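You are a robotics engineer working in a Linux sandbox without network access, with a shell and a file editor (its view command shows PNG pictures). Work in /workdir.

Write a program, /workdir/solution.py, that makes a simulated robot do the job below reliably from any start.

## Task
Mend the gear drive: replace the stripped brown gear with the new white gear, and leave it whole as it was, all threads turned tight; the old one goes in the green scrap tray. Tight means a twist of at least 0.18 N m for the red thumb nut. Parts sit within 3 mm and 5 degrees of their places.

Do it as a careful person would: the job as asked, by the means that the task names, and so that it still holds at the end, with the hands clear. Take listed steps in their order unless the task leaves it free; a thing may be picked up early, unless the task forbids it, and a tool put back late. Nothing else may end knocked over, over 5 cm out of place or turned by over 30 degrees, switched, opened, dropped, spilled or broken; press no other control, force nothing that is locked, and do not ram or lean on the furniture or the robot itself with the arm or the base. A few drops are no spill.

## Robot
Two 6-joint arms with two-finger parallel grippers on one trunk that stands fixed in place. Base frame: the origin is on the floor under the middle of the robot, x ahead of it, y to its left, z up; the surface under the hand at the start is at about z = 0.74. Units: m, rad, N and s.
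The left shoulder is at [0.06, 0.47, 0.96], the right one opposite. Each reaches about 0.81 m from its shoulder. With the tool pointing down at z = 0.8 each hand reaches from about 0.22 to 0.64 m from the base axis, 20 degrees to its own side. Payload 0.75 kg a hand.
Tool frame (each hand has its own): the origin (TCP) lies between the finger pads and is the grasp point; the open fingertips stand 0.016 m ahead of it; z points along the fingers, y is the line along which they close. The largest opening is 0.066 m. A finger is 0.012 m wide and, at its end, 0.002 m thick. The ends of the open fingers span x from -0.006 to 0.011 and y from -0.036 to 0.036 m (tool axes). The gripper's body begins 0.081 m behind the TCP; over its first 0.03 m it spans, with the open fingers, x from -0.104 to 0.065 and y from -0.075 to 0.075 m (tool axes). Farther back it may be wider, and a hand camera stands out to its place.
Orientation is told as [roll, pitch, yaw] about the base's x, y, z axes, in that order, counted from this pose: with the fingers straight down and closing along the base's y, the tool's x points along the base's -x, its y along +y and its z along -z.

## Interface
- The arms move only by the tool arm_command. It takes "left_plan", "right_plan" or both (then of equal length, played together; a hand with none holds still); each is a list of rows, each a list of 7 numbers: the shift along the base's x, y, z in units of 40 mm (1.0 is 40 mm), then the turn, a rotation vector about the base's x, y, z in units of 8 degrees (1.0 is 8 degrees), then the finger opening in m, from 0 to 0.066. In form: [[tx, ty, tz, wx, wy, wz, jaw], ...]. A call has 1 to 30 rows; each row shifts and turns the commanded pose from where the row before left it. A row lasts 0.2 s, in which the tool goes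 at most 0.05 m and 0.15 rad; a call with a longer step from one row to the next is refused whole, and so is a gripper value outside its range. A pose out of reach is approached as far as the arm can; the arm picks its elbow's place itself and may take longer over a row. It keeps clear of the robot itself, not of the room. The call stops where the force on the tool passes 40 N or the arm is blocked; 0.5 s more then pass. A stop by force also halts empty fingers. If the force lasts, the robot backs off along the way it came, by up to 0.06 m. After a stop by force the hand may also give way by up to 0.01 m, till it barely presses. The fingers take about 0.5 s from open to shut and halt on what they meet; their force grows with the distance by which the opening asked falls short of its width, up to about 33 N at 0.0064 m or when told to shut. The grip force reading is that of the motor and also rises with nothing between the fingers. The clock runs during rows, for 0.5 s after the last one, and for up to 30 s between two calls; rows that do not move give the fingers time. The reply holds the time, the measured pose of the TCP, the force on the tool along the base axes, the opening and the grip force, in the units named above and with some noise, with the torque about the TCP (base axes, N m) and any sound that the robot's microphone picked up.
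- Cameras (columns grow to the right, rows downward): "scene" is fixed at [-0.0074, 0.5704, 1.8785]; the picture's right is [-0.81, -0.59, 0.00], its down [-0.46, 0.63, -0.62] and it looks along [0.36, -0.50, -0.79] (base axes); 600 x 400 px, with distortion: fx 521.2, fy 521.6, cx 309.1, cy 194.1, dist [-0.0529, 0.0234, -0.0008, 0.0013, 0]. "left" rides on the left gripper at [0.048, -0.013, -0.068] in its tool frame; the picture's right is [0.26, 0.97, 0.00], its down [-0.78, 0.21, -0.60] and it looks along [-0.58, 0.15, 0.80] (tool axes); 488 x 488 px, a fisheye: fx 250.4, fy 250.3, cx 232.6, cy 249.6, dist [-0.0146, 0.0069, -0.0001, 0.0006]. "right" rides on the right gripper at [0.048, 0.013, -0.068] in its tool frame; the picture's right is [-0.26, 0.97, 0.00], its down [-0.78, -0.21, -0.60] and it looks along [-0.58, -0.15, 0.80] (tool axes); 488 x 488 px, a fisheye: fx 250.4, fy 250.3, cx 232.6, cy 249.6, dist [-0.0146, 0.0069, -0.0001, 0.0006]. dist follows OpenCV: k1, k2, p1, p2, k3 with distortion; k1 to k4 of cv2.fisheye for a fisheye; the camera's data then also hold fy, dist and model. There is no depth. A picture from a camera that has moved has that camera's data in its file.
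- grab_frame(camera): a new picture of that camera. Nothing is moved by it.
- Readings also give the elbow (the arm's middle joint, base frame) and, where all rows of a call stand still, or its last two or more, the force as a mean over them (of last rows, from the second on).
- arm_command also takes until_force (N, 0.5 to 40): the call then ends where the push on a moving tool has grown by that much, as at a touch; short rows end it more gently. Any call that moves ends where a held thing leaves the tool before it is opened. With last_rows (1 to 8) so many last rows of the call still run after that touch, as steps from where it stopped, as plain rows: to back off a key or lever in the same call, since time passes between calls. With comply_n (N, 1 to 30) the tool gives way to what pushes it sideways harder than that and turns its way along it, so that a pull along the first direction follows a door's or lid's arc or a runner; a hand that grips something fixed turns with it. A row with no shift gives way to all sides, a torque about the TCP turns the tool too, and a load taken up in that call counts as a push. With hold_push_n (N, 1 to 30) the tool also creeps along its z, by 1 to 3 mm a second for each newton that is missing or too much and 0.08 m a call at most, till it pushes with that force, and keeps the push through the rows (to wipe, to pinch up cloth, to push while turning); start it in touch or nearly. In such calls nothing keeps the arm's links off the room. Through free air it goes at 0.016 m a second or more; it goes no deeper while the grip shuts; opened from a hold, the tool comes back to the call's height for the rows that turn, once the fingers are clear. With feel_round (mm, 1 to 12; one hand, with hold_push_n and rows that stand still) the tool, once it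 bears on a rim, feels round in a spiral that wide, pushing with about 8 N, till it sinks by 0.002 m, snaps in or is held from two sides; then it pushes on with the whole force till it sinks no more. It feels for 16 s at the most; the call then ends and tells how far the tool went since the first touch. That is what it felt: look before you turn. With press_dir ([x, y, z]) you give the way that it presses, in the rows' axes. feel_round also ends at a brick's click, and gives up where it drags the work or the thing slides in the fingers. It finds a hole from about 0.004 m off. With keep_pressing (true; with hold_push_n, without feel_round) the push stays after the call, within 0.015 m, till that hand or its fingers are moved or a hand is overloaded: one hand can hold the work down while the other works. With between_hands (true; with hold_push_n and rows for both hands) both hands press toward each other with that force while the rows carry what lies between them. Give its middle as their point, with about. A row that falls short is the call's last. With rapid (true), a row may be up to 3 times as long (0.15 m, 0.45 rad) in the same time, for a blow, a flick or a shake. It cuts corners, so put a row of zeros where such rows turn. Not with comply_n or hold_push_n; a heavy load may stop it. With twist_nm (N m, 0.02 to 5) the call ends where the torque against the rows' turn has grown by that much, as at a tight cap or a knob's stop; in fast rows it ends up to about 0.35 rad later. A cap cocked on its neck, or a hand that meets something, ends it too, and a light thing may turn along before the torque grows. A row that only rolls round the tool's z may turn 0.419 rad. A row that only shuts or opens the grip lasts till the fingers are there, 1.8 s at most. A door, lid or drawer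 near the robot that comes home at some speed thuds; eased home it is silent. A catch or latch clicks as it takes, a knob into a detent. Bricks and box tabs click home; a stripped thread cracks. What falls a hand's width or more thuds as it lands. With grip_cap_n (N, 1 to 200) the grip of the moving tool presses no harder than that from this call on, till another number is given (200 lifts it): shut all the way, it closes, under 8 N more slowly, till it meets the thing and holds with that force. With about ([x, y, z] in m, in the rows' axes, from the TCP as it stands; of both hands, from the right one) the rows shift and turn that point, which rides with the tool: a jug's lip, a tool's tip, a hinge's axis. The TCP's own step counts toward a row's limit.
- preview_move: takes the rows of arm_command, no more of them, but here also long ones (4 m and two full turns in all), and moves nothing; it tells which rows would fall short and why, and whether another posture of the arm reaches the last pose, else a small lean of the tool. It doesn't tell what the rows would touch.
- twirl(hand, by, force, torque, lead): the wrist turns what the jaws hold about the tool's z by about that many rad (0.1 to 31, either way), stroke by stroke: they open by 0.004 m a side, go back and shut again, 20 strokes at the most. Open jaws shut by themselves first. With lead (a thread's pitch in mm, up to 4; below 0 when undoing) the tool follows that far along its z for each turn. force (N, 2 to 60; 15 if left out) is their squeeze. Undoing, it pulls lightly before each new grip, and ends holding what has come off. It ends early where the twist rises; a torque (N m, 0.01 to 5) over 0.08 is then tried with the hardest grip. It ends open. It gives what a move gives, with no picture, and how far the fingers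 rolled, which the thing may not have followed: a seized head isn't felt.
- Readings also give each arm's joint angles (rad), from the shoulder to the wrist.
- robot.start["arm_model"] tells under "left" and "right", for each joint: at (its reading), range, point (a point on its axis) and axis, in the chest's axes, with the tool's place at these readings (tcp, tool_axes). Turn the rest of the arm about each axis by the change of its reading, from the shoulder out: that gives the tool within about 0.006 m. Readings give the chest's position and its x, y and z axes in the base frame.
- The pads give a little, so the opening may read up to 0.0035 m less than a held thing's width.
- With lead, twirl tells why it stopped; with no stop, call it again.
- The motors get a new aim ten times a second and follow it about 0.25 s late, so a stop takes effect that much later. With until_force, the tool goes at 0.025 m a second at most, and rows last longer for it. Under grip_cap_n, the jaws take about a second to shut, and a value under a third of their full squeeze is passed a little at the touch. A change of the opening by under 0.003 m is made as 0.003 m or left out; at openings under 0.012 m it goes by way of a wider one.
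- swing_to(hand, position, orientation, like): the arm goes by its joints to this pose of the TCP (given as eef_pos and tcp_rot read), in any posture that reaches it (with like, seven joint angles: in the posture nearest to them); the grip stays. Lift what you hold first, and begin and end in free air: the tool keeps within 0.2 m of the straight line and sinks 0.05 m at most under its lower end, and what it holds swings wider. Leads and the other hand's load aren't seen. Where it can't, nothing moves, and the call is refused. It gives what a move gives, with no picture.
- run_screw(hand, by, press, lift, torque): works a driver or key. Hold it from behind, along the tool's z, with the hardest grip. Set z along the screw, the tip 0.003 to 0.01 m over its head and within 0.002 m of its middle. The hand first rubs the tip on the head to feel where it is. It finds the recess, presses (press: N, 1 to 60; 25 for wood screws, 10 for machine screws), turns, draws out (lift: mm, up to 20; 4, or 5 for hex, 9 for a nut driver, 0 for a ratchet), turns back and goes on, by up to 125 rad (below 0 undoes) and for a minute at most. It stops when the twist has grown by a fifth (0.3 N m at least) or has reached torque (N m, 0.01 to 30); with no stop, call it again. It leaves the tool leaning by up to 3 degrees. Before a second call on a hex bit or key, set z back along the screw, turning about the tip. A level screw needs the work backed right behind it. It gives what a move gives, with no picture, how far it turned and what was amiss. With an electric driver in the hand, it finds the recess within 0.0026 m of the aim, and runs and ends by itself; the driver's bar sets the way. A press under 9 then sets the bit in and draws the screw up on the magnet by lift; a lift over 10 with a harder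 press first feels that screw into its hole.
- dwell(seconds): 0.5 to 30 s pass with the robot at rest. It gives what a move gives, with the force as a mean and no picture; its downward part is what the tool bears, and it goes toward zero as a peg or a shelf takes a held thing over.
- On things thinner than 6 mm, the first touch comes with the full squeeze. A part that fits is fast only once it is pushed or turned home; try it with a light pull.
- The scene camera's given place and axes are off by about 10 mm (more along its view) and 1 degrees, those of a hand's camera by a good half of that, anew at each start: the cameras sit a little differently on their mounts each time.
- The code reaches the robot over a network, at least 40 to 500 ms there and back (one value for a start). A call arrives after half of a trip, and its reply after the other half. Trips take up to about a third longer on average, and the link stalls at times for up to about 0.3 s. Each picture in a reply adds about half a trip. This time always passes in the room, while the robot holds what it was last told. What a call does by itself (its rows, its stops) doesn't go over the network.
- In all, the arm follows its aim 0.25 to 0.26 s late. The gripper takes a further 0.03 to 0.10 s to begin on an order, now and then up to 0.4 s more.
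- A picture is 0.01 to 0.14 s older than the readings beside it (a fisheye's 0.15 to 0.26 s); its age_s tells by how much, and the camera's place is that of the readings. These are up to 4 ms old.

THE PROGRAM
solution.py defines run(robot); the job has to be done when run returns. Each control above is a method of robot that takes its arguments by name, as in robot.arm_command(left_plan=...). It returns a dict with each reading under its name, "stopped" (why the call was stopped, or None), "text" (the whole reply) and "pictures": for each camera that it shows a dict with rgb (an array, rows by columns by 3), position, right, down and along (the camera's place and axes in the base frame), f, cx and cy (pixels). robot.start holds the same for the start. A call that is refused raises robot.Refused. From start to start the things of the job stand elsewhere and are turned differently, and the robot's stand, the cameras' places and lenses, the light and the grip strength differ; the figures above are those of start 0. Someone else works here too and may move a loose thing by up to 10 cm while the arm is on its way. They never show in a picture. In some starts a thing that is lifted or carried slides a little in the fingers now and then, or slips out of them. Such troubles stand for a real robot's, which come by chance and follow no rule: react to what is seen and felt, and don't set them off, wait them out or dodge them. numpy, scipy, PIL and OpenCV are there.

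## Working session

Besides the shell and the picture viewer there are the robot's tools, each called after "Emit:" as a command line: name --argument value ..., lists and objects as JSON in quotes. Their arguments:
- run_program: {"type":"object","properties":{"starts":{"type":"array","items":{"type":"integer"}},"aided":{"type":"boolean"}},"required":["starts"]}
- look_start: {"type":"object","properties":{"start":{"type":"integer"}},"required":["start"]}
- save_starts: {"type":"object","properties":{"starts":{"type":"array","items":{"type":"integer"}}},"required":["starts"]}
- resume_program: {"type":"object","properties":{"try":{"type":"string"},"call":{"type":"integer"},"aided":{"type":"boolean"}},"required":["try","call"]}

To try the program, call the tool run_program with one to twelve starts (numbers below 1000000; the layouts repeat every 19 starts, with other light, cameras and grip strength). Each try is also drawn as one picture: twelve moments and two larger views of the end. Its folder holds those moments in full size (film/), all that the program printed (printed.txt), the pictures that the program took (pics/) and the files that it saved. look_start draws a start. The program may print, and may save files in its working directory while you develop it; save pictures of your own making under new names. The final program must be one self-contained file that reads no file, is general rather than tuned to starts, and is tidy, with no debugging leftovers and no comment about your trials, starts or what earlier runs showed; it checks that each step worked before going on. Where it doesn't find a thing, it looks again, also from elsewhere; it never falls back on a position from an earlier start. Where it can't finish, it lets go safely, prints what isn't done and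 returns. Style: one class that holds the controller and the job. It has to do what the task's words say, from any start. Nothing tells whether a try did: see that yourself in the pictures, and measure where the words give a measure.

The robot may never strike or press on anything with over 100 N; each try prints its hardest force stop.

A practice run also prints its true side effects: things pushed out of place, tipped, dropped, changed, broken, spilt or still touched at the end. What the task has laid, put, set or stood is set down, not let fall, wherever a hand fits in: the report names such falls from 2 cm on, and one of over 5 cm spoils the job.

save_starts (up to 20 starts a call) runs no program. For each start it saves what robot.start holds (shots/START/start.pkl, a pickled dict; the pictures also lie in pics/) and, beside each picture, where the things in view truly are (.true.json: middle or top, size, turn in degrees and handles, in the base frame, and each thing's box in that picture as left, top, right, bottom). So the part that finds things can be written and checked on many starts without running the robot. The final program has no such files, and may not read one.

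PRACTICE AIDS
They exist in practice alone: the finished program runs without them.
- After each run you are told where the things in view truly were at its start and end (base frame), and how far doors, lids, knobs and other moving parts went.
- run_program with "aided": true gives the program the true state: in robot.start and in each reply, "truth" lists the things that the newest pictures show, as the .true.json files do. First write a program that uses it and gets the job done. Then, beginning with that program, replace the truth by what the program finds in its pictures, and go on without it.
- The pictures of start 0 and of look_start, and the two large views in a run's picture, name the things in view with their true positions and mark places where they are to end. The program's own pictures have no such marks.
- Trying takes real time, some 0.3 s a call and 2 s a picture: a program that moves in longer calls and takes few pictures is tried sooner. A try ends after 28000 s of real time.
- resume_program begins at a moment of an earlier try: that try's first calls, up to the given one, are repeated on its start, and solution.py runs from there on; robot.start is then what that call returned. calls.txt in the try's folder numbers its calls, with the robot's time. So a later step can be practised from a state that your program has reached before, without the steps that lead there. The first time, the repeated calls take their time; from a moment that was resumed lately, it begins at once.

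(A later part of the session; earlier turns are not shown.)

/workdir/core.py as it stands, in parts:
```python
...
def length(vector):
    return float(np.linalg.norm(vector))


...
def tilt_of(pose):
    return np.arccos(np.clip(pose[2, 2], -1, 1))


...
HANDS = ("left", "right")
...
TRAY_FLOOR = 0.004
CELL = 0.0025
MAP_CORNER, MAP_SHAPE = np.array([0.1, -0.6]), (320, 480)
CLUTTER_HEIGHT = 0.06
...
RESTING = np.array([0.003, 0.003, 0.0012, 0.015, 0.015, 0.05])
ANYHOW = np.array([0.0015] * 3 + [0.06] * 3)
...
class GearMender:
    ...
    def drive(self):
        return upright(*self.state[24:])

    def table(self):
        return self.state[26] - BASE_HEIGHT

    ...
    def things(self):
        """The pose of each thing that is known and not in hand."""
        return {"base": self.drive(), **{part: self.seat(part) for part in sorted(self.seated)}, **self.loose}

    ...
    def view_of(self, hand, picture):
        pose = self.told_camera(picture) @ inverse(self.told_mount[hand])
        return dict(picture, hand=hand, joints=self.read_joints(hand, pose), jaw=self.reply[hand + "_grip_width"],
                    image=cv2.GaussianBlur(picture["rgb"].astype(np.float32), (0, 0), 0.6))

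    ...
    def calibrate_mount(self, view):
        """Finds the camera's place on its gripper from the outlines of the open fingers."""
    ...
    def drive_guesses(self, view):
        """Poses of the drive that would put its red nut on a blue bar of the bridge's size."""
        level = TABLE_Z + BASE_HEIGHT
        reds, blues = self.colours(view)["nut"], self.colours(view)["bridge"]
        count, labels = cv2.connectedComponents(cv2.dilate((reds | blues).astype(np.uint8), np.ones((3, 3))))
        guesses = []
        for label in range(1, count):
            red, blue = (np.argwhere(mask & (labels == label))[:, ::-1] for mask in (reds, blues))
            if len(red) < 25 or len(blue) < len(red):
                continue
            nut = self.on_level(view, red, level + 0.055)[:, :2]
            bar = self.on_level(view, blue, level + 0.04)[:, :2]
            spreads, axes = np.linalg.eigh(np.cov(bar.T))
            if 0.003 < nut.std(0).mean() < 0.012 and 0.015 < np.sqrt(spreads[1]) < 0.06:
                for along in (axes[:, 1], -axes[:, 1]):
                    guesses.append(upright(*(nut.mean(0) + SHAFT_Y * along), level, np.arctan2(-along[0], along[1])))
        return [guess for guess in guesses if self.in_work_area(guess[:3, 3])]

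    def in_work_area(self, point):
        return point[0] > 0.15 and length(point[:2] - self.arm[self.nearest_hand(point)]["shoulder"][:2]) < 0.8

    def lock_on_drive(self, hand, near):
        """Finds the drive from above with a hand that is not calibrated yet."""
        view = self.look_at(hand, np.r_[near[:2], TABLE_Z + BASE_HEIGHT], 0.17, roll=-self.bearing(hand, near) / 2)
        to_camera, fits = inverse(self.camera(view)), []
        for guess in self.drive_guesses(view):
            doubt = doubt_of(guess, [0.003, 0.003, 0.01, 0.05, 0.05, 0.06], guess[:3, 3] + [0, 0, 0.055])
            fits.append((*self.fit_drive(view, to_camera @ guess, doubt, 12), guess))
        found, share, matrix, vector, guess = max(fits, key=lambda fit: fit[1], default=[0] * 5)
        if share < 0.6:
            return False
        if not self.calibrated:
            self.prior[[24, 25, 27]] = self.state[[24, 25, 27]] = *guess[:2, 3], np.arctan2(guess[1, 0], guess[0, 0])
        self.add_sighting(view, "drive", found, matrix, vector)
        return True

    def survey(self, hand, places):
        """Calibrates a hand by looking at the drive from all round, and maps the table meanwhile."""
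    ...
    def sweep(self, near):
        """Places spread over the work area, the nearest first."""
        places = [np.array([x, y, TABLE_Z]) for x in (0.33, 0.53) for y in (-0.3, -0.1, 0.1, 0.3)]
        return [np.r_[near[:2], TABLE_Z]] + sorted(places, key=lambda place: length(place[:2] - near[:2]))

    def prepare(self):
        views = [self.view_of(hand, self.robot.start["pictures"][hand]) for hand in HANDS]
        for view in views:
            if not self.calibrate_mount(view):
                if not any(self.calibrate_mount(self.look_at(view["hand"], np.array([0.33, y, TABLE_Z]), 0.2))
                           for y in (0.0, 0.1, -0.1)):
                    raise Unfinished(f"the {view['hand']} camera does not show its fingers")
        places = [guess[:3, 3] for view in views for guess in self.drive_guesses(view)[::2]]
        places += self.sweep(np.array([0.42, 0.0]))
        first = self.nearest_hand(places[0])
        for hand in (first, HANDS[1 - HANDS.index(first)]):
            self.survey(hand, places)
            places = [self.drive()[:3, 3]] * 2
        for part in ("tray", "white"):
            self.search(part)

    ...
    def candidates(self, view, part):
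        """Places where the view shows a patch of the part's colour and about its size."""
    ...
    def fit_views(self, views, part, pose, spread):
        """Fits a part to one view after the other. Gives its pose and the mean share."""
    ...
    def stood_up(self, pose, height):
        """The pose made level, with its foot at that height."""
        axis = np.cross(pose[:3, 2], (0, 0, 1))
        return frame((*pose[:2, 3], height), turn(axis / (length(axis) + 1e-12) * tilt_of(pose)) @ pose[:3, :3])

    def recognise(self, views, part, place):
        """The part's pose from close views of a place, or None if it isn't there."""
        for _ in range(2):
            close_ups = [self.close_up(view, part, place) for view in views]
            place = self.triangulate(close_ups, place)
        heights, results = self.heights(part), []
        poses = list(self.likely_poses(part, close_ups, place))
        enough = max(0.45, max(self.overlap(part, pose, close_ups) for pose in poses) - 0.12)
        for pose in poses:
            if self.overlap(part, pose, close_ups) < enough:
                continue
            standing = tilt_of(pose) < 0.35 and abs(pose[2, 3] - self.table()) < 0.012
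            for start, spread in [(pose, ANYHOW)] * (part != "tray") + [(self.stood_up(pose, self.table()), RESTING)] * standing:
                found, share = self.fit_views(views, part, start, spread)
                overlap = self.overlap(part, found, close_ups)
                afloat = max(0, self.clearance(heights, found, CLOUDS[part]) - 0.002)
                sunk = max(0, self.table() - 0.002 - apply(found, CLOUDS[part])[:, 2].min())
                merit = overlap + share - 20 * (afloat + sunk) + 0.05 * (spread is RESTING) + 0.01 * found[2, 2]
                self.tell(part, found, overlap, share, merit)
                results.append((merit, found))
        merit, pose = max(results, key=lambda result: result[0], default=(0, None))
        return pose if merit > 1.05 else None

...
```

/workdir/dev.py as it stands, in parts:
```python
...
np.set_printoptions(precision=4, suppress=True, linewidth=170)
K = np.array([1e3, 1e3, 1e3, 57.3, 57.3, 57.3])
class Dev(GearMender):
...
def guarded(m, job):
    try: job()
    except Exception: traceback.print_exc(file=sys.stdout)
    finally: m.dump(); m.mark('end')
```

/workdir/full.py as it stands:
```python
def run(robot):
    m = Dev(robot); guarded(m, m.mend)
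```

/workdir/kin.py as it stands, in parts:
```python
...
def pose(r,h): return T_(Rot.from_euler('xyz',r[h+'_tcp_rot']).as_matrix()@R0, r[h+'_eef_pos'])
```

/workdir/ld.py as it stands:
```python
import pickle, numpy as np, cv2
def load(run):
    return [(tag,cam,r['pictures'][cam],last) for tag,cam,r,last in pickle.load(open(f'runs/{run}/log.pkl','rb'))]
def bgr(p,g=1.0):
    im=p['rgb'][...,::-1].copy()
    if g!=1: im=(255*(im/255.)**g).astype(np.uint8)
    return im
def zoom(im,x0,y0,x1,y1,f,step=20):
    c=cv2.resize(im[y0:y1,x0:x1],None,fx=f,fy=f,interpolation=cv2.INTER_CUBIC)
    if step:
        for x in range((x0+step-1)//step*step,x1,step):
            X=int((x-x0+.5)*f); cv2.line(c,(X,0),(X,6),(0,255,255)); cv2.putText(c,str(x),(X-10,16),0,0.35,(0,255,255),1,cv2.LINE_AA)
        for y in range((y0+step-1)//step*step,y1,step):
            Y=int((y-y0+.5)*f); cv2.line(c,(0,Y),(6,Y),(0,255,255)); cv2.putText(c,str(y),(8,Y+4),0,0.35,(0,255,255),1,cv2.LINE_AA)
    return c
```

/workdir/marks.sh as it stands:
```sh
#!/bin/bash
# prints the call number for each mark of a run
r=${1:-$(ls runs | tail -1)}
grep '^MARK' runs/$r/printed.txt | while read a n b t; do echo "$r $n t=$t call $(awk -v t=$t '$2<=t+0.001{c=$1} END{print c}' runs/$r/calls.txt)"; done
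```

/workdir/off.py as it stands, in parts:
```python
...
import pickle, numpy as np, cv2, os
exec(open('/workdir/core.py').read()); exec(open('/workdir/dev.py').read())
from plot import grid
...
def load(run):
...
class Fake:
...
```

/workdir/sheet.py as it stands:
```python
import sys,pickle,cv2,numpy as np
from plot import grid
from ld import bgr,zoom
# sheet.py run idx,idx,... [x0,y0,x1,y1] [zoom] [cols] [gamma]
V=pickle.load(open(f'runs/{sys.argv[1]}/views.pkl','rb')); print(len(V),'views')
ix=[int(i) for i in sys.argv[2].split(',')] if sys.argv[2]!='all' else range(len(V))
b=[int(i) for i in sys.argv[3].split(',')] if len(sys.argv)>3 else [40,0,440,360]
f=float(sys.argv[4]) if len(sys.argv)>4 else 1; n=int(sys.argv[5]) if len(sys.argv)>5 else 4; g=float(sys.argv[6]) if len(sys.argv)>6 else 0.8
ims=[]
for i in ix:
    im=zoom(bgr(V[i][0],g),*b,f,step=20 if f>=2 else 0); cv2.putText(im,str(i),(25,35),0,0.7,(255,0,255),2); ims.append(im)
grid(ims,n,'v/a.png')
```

View /workdir/v/a.png

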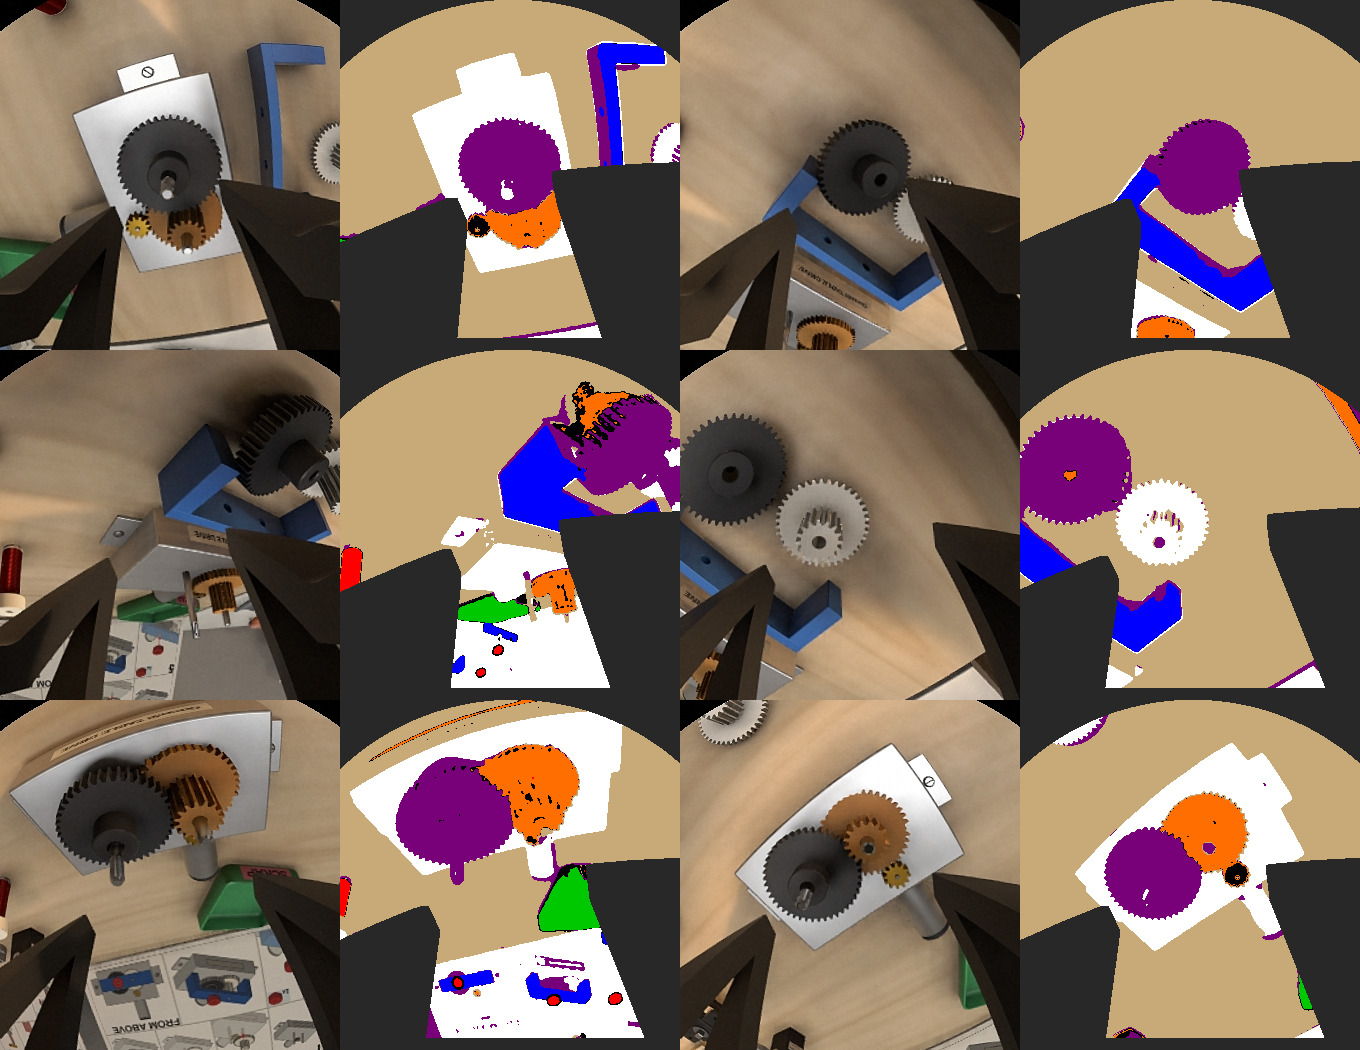

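```bash
cd /workdir && cat > t8.py <<'E'
from off import *
V=load('010_start4')
def tones(v):
    r,g,b=np.log(cv2.GaussianBlur(v['image'],(0,0),0.8)+4).transpose(2,0,1); return np.stack([r-b,g-(r+b)/2,g],-1)
m,v=V[0]; T=tones(v)
for n,(x,y) in dict(side=(60+262,110),side2=(60+257,80),top=(60+277,110),black=(60+170,130),wood=(60+60,190),base=(60+130,130),inner=(60+290,64)).items(): print(n,T[y,x])
m,v=V[9]; T=tones(v)
for n,(x,y) in dict(black=(60+300,80),black2=(60+265,90),wood=(60+60,100),br=(60+200,130),br2=(60+270,140)).items(): print(n,T[y,x])
import pickle,glob
for s in range(19):
    st=pickle.load(open(f'shots/{s}/start.pkl','rb'))
    m=Dev(Fake(st))
    from lay import things
    b=[t for t in things(s) if t['name']=='blue bridge']
    out=[]
    for h in HANDS:
        v=m.view_of(h,st['pictures'][h]); v['n']=0
        import io,contextlib
        with contextlib.redirect_stdout(io.StringIO()) as f: ok=m.calibrate_mount(v)
        sh=f.getvalue().split('share=')[1][:4]
        out.append((h[0],sh,[ (g[:2,3].round(3).tolist(),round(np.arctan2(g[1,0],g[0,0]),2)) for g in m.drive_guesses(v)[::2]]))
    print(s,b[0]['centre'][:2] if b else None,out)
E
python t8.py
```

```text
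side [-0.3805 -0.084   3.4929]
side2 [-0.0642 -0.0717  3.8188]
top [-0.7225 -0.016   4.5974]
black [ 0.0509 -0.0208  4.148 ]
wood [0.3531 0.0424 4.9797]
base [-0.0055 -0.0039  5.2575]
inner [ 0.0442 -0.0393  4.31  ]
black [ 0.1307 -0.0018  3.6931]
black2 [0.4187 0.0102 2.436 ]
wood [0.3632 0.0427 4.9387]
br [-0.6765 -0.0432  3.9059]
br2 [ 0.1092 -0.0199  3.6785]
0 [0.424, -0.04] [('l', '0.93', [([0.41, -0.031], np.float64(-0.04))]), ('r', '0.95', [([0.654, -0.168], np.float64(0.03))])]
1 [0.424, 0.01] [('l', '0.96', []), ('r', '0.93', [([0.623, -0.106], np.float64(-0.02))])]
2 [0.424, -0.04] [('l', '0.88', []), ('r', '0.96', [([0.408, -0.054], np.float64(-0.01)), ([0.597, -0.18], np.float64(-0.17))])]
3 [0.424, -0.04] [('l', '0.91', []), ('r', '0.90', [([0.555, -0.143], np.float64(-0.14))])]
4 [0.424, -0.09] [('l', '0.93', []), ('r', '0.92', [])]
5 [0.424, -0.04] [('l', '0.91', [([0.749, -0.07], np.float64(2.29))]), ('r', '0.92', [([0.645, -0.15], np.float64(-0.07))])]
6 [0.424, -0.09] [('l', '0.94', []), ('r', '0.94', [([0.655, -0.208], np.float64(0.19)), ([0.74, -0.06], np.float64(-0.48))])]
7 [0.424, -0.04] [('l', '0.89', []), ('r', '0.92', [([0.418, -0.051], np.float64(0.19)), ([0.665, -0.146], np.float64(0.06))])]
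8 [0.424, 0.01] [('l', '0.97', [([0.407, 0.011], np.float64(-0.05))]), ('r', '0.95', [([0.651, -0.105], np.float64(0.19))])]
9 [0.424, -0.04] [('l', '0.95', []), ('r', '0.95', [([0.438, -0.049], np.float64(-0.09)), ([0.637, -0.209], np.float64(-0.08)), ([0.728, -0.087], np.float64(1.98))])]
10 [0.424, 0.01] [('l', '0.96', [([0.408, 0.034], np.float64(-0.04))]), ('r', '0.93', [([0.413, 0.023], np.float64(-0.09)), ([0.585, -0.112], np.float64(-0.11)), ([0.673, 0.002], np.float64(1.95))])]
11 [0.424, -0.04] [('l', '0.95', [([0.41, -0.016], np.float64(0.09))]), ('r', '0.94', [])]
12 [0.424, 0.06] [('l', '0.93', [([0.72, 0.061], np.float64(-0.56))]), ('r', '0.85', [([0.405, 0.041], np.float64(-0.12)), ([0.578, -0.094], np.float64(0.01)), ([0.651, 0.01], np.float64(1.96))])]
13 [0.424, 0.01] [('l', '0.97', []), ('r', '0.87', [])]
14 [0.424, -0.09] [('l', '0.97', []), ('r', '0.91', [([0.433, -0.086], np.float64(0.02)), ([0.644, -0.226], np.float64(0.02))])]
15 [0.424, -0.04] [('l', '0.90', []), ('r', '0.90', [])]
16 [0.424, 0.01] [('l', '0.95', [([0.722, 0.022], np.float64(-0.58))]), ('r', '0.86', [([0.606, -0.142], np.float64(0.04))])]
17 [0.424, -0.04] [('l', '0.95', [([0.425, -0.065], np.float64(0.08))]), ('r', '0.97', [])]
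18 [0.424, 0.06] [('l', '0.94', []), ('r', '0.94', [])]
```

```bash
cd /workdir && python - <<'E'
s=open('core.py').read()
old=s[s.index('        places = [guess[:3, 3] for view in views for guess in self.drive_guesses(view)[::2]]'):s.index('        for part in ("tray", "white"):')]
new='''        places = self.sweep(WORK_MIDDLE)
        for hand in HANDS:
            self.survey(hand, places)
            places = [self.drive()[:3, 3]] * 2
'''
s=s.replace(old,new)
s=s.replace('''        for guess in self.drive_guesses(view):
            doubt =''','''        for guess in self.drive_guesses(view):
            if length(guess[:2, 3] - near[:2]) > 0.15:
                continue
            doubt =''')
s=s.replace("        return [guess for guess in guesses if self.in_work_area(guess[:3, 3])]\n","        return guesses\n")
s=s.replace("CELL = 0.0025\n","WORK_MIDDLE = np.array([0.42, 0.0])\nCELL = 0.0025\n")
open('core.py','w').write(s)
E
cat core.py dev.py full.py > solution.py && python -c "import solution"
```

```text
(no output)
```

Emit:
run_program --starts '[4]' --aided true

```text
start 4: the program ran to its end; ended at 43 s after 34 calls; force stops 0; side effects: none; picture: runs/013_start4/film.png
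truly, at the start (base frame, m): new white gear middle [0.293, -0.083, 0.756], turned -46.0 degrees; black output gear middle [0.424, -0.109, 0.787], turned -90.0 degrees; blue bridge middle [0.424, -0.09, 0.791], turned -90.0 degrees; red thumb nut middle [0.424, -0.109, 0.821], turned -90.0 degrees; stripped brown gear middle [0.424, -0.071, 0.786], turned -90.0 degrees; scrap tray top [0.603, -0.028, 0.744], turned -112.0 degrees; base servo middle [0.469, -0.35, 0.763], turned -90.0 degrees; red magnet coil middle [0.469, -0.245, 0.766], turned 90.0 degrees; shoulder servo middle [0.569, -0.3, 0.766], turned -90.0 degrees; brass thumb nut middle [0.449, -0.455, 0.748], turned 90.0 degrees; grey turntable middle [0.569, -0.385, 0.75], turned -90.0 degrees; brass thumb nut middle [0.449, -0.52, 0.748], turned 90.0 degrees; dark grey sock middle [0.502, 0.205, 0.744], its own corners (two of the hem, then the upper outer ends) [[0.363, 0.25, 0.745], [0.491, 0.14, 0.745], [0.654, 0.204, 0.746], [0.63, 0.256, 0.747]], the middle of its top edge [0.474, 0.212, 0.741], 100% lying open; green scrap tray middle [0.603, -0.028, 0.752], turned -112.0 degrees; dark grey sock middle [0.502, 0.315, 0.744], its own corners (two of the hem, then the upper outer ends) [[0.363, 0.36, 0.745], [0.491, 0.25, 0.745], [0.654, 0.314, 0.746], [0.63, 0.366, 0.747]], the middle of its top edge [0.474, 0.322, 0.741], 100% lying open; yellow link middle [0.449, -0.666, 0.758], turned -90.0 degrees
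truly, at the end (base frame, m): new white gear middle [0.293, -0.083, 0.756], turned -46.0 degrees; black output gear middle [0.424, -0.109, 0.787], turned -90.0 degrees; blue bridge middle [0.424, -0.09, 0.791], turned -90.0 degrees; red thumb nut middle [0.424, -0.109, 0.821], turned -90.0 degrees; stripped brown gear middle [0.424, -0.071, 0.786], turned -90.0 degrees; scrap tray top [0.603, -0.028, 0.744], turned -112.0 degrees; green scrap tray middle [0.603, -0.028, 0.752], turned -112.0 degrees; red magnet coil middle [0.469, -0.245, 0.766], turned 90.0 degrees; dark grey sock middle [0.502, 0.205, 0.744], its own corners (two of the hem, then the upper outer ends) [[0.363, 0.25, 0.745], [0.491, 0.14, 0.745], [0.654, 0.204, 0.746], [0.63, 0.256, 0.747]], the middle of its top edge [0.474, 0.212, 0.741], 100% lying open; gear drive leaflet middle [0.81, -0.104, 0.873], turned -88.0 degrees; shoulder servo middle [0.569, -0.3, 0.766], turned -90.0 degrees; purple screen cloth middle [0.461, 0.526, 0.74], its own corners [[0.338, 0.652, 0.741], [0.334, 0.413, 0.742], [0.575, 0.406, 0.741], [0.58, 0.644, 0.741]], 100% lying open; dark grey sock middle [0.502, 0.315, 0.744], its own corners (two of the hem, then the upper outer ends) [[0.363, 0.36, 0.745], [0.491, 0.25, 0.745], [0.654, 0.314, 0.746], [0.63, 0.366, 0.747]], the middle of its top edge [0.474, 0.322, 0.741], 100% lying open; base servo middle [0.469, -0.35, 0.763], turned -90.0 degrees; grey turntable middle [0.569, -0.385, 0.75], turned -90.0 degrees
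    fit 1 vNone fingers n=92 share=0.93 [ 5.3  1.3 -8.3  0.3 -0.1 -0.1]
    fit 2 vNone fingers n=92 share=0.92 [ 3.7  0.3  1.  -0.1 -0.  -0.2]
    fit 3 v1 drive n=239 share=0.76 [ 0.8 -0.3 -0.6  0.2 -0.3  0.4]
    fit 4 v1 drive n=275 share=0.41 [ 0.2 -3.6  0.2 -3.6 -0.   2.8]
    fit 5 v2 drive n=249 share=0.78 [-0.1 -0.9 -0.3 -0.1 -0.6  0.1]
    fit 6 v3 drive n=235 share=0.70 [ 0.3  1.8 -1.3  0.4  0.2 -0. ]
    fit 7 v4 drive n=280 share=0.70 [-0.3  1.1  0.5  0.3 -0.4 -0.2]
    fit 8 v5 drive n=282 share=0.77 [ 1.1  0.4  0.4  0.4 -0.4  0.1]
    fit 9 v6 drive n=283 share=0.69 [-0.4 -0.5  0.2 -0.1 -0.2  0. ]
    fit 10 v7 drive n=266 share=0.80 [-1.2  1.6  0.7  1.6  0.5  0.5]
    fit 11 v7 drive n=272 share=0.35 [ 1.8  1.   2.5  1.1 -0.6 -0.4]
    fit 12 v8 drive n=247 share=0.88 [ 1.4  0.  -0.2  0.1 -0.1 -0.1]
    fit 13 v9 drive n=290 share=0.80 [-0.7  0.5 -0.3 -0.1  0.2  0. ]
    fit 14 v10 drive n=234 share=0.82 [ 0.4  0.2 -0.1  0.1  0.1  0.1]
    fit 15 v11 drive n=247 share=0.82 [-0.2  0.4  0.3  0.1 -0.1 -0. ]
    fit 16 v12 drive n=235 share=0.84 [ 0.1 -0.3  0.1  0.1 -0.   0.1]
Traceback (most recent call last):
  File "solution.py", line 1508, in guarded
    try: job()
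         ~~~^^
  File "solution.py", line 1424, in mend
    self.prepare()
    ~~~~~~~~~~~~^^
  File "solution.py", line 905, in prepare
    self.search(part)
    ~~~~~~~~~~~^^^^^^
  File "solution.py", line 1059, in search
    if self.study(part, place):
       ~~~~~~~~~~^^^^^^^^^^^^^
  File "solution.py", line 1042, in study
    pose = self.recognise(views, part, place)
  File "solution.py", line 1013, in recognise
    for start, spread in [(pose, ANYHOW)] * (part != "tray") + [(self.stood_up(pose, self.table()), RESTING)] * standing:
                                                               ~~~~~~~~~~~~~~~~~~~~~~~~~~~~~~~~~~~~~~~~~~~~~~~^~~~~~~~~~
TypeError: can't multiply sequence by non-int of type 'numpy.bool'
MARK end t 43.0
```

```bash
cd /workdir && python - <<'E'
s=open('core.py').read()
old=s[s.index('            standing = tilt_of(pose) < 0.35'):s.index('                found, share = self.fit_views(views, part, start, spread)')]
new='''            starts = [] if part == "tray" else [(pose, ANYHOW)]
            if tilt_of(pose) < 0.35 and abs(pose[2, 3] - self.table()) < 0.012:
                starts.append((self.stood_up(pose, self.table()), RESTING))
            for start, spread in starts:
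'''
s=s.replace(old,new)
open('core.py','w').write(s)
d=open('dev.py').read()
d=d.replace("K = np.array(","""import builtins
_LOG = []
def print(*a, **k):
    if globals().get('OFFLINE'): return builtins.print(*a, **k)
    t = ' '.join(map(str, a))
    with open('log.txt', 'a') as f: f.write(t + '\\n')
    if not t.startswith((' ', 'MARK', '==')): builtins.print(t)
K = np.array(""",1)
d=d.replace("except Exception: traceback.print_exc(file=sys.stdout)","except Exception: print(traceback.format_exc()[-700:])")
open('dev.py','w').write(d)
o=open('off.py').read()
o=o.replace("exec(open('/workdir/core.py')","OFFLINE=True\nexec(open('/workdir/core.py')")
open('off.py','w').write(o)
E
sed -i 's/printed.txt/log.txt/' marks.sh
cat > t9.py <<'E'
from off import *
V=load('013_start4'); print(len(V))
for i,(m,v) in enumerate(V):
    print(i,v['hand'],[(p,[(c[0].round(3).tolist(),round(c[1],2)) for c in m.candidates(v,p)]) for p in ('tray','white')] if i>12 else '')
m,v=V[-1]
pl=m.candidates(V[-3][1],'tray')[0][0]
t=time.time(); print(m.recognise([V[-2][1],V[-1][1]],'tray',pl)); print(time.time()-t)
E
python t9.py; python sheet.py 013_start4 all 0,0,488,488 0.55 6
```

```text
16
0 left 
1 left 
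2 left 
3 left 
4 left 
5 left 
6 left 
7 right 
8 right 
9 right 
10 right 
11 right 
12 right 
13 right [('tray', [([0.595, -0.032, 0.757], np.float64(0.22))]), ('white', [([0.294, -0.087, 0.757], np.float64(0.06)), ([0.48, -0.265, 0.757], np.float64(1.16)), ([0.563, -0.367, 0.757], np.float64(0.63))])]
14 right [('tray', [([0.596, -0.035, 0.757], np.float64(0.14))]), ('white', [([0.791, 0.625, 0.757], np.float64(0.77))])]
15 right [('tray', [([0.593, -0.032, 0.757], np.float64(0.21))]), ('white', [])]
    fit 17 v14 tray n=80 share=0.70 [-4.9  1.9 -0.6  0.   1.8  0.8]
    fit 18 v15 tray n=96 share=0.62 [ 0.1 -0.9 -0.2  0.7  0.1  0.2]
   = tray mid [ 0.6006 -0.0302  0.7479] tilt 2 iou 0.88 share 0.66 merit 1.59 T [0.603, -0.028, 0.752] -112.0 0
[[ 0.3698 -0.9288  0.0242  0.6003]
 [ 0.9286  0.3703  0.0254 -0.0305]
 [-0.0325  0.013   0.9994  0.7359]
 [ 0.      0.      0.      1.    ]]
0.117889404296875
16 views
```

View /workdir/v/a.png

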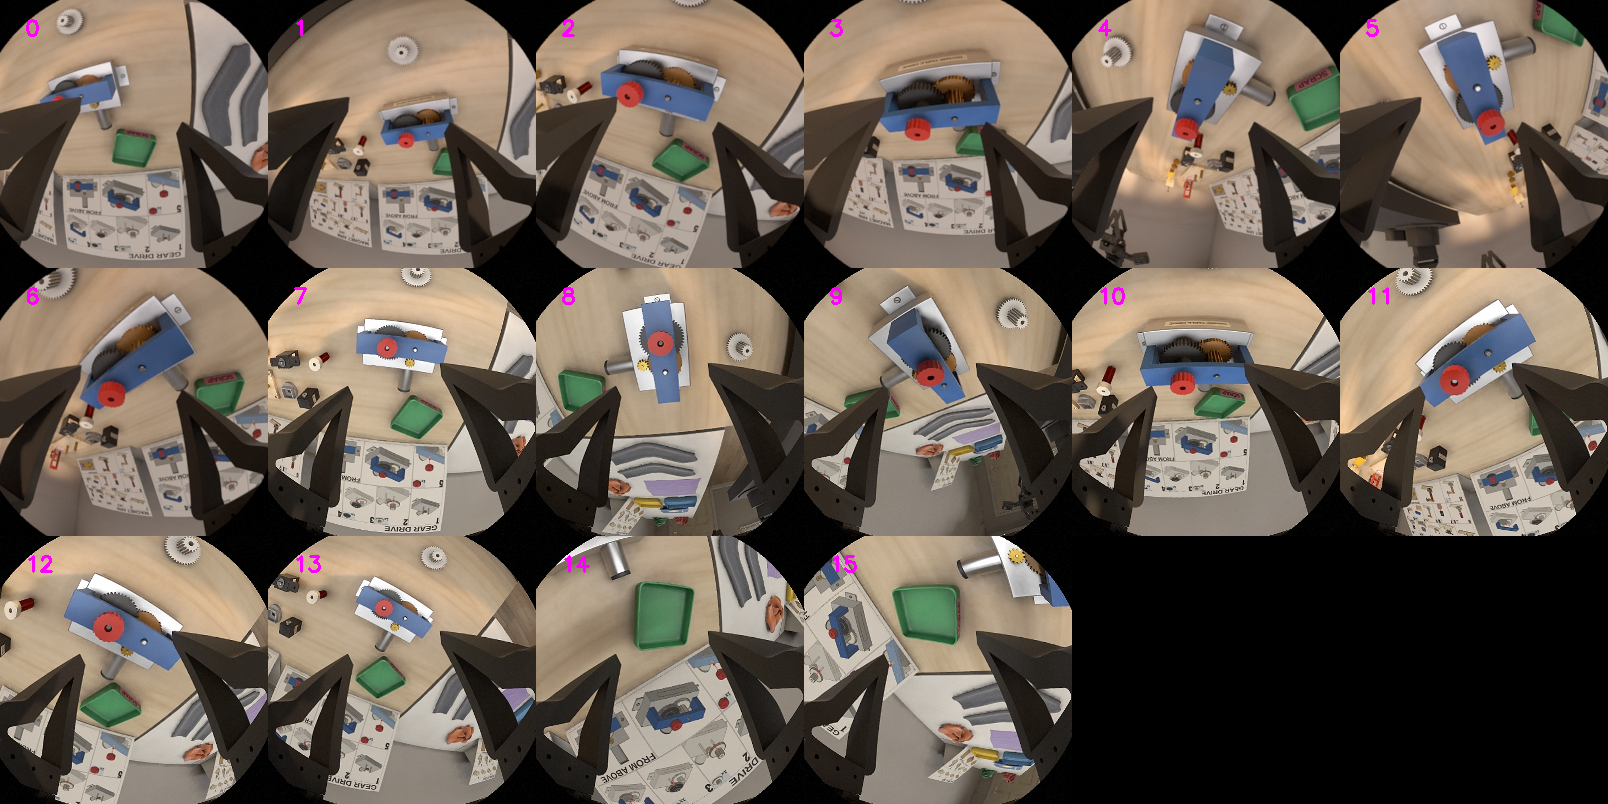

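```bash
cd /workdir && cat > b.sh <<'E'
#!/bin/bash
cd /workdir && cat core.py dev.py ${1:-full.py} > solution.py && python -c "import solution"
E
chmod +x b.sh; ./b.sh
```

```text
(no output)
```

Emit:
run_program --starts '[4]' --aided true

```text
start 4: the program ran to its end; ended at 554 s after 347 calls; force stops 0; side effects: none; picture: runs/014_start4/film.png
truly, at the start (base frame, m): new white gear middle [0.293, -0.083, 0.756], turned -46.0 degrees; black output gear middle [0.424, -0.109, 0.787], turned -90.0 degrees; blue bridge middle [0.424, -0.09, 0.791], turned -90.0 degrees; red thumb nut middle [0.424, -0.109, 0.821], turned -90.0 degrees; stripped brown gear middle [0.424, -0.071, 0.786], turned -90.0 degrees; scrap tray top [0.603, -0.028, 0.744], turned -112.0 degrees; base servo middle [0.469, -0.35, 0.763], turned -90.0 degrees; red magnet coil middle [0.469, -0.245, 0.766], turned 90.0 degrees; shoulder servo middle [0.569, -0.3, 0.766], turned -90.0 degrees; brass thumb nut middle [0.449, -0.455, 0.748], turned 90.0 degrees; grey turntable middle [0.569, -0.385, 0.75], turned -90.0 degrees; brass thumb nut middle [0.449, -0.52, 0.748], turned 90.0 degrees; dark grey sock middle [0.502, 0.205, 0.744], its own corners (two of the hem, then the upper outer ends) [[0.363, 0.25, 0.745], [0.491, 0.14, 0.745], [0.654, 0.204, 0.746], [0.63, 0.256, 0.747]], the middle of its top edge [0.474, 0.212, 0.741], 100% lying open; green scrap tray middle [0.603, -0.028, 0.752], turned -112.0 degrees; dark grey sock middle [0.502, 0.315, 0.744], its own corners (two of the hem, then the upper outer ends) [[0.363, 0.36, 0.745], [0.491, 0.25, 0.745], [0.654, 0.314, 0.746], [0.63, 0.366, 0.747]], the middle of its top edge [0.474, 0.322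, 0.741], 100% lying open; yellow link middle [0.449, -0.666, 0.758], turned -90.0 degrees
truly, at the end (base frame, m): new white gear middle [0.424, -0.071, 0.786], turned -56.0 degrees; black output gear middle [0.358, -0.22, 0.757], turned -90.0 degrees; blue bridge middle [0.531, -0.175, 0.761], turned -105.0 degrees; red thumb nut middle [0.339, -0.144, 0.748], turned -174.0 degrees; stripped brown gear middle [0.591, -0.031, 0.76], turned -120.0 degrees; scrap tray top [0.603, -0.028, 0.744], turned -112.0 degrees; shoulder servo middle [0.569, -0.3, 0.766], turned -90.0 degrees; grey turntable middle [0.569, -0.385, 0.75], turned -90.0 degrees; base servo middle [0.469, -0.35, 0.763], turned -90.0 degrees; red magnet coil middle [0.469, -0.245, 0.766], turned 90.0 degrees; brass thumb nut middle [0.449, -0.455, 0.748], turned 90.0 degrees; magnet arm leaflet middle [0.793, -0.56, 0.873], turned -90.0 degrees; purple screen cloth middle [0.461, 0.526, 0.74], its own corners [[0.338, 0.652, 0.741], [0.334, 0.413, 0.742], [0.575, 0.406, 0.741], [0.58, 0.644, 0.741]], 100% lying open; dark grey sock middle [0.502, 0.315, 0.744], its own corners (two of the hem, then the upper outer ends) [[0.363, 0.36, 0.745], [0.491, 0.25, 0.745], [0.654, 0.314, 0.746], [0.63, 0.366, 0.747]], the middle of its top edge [0.474, 0.322, 0.741], 100% lying open; green scrap tray middle [0.603, -0.028, 0.752], turned -112.0 degrees; gear drive leaflet middle [0.81, -0.104, 0.873], turned -88.0 degrees
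The white gear did not go all the way down; trying again.
The white gear did not go all the way down; trying again.
The white gear did not go all the way down; trying again.
The white gear did not go all the way down; trying again.
The white gear did not go all the way down; trying again.
The white gear did not go all the way down; trying again.
The white gear did not go all the way down; trying again.
The white gear did not go all the way down; trying again.
The white gear is not where it was expected; trying again.
Traceback (most recent call last):
  File "solution.py", line 1517, in guarded
    try: job()
         ~~~^^
  File "solution.py", line 1429, in mend
    self.bring(part, where)
    ~~~~~~~~~~^^^^^^^^^^^^^
  File "solution.py", line 1511, in bring
    print('==', part, where); self.mark(f'{part}_{where}'); super().bring(part, where)
                                                            ~~~~~~~~~~~~~^^^^^^^^^^^^^
  File "solution.py", line 1301, in bring
    raise Unfinished(f"the {NAMES[part]} lies where the fingers can't get at it")
<run_path>.Unfinished: the white gear lies where the fingers can't get at it
```

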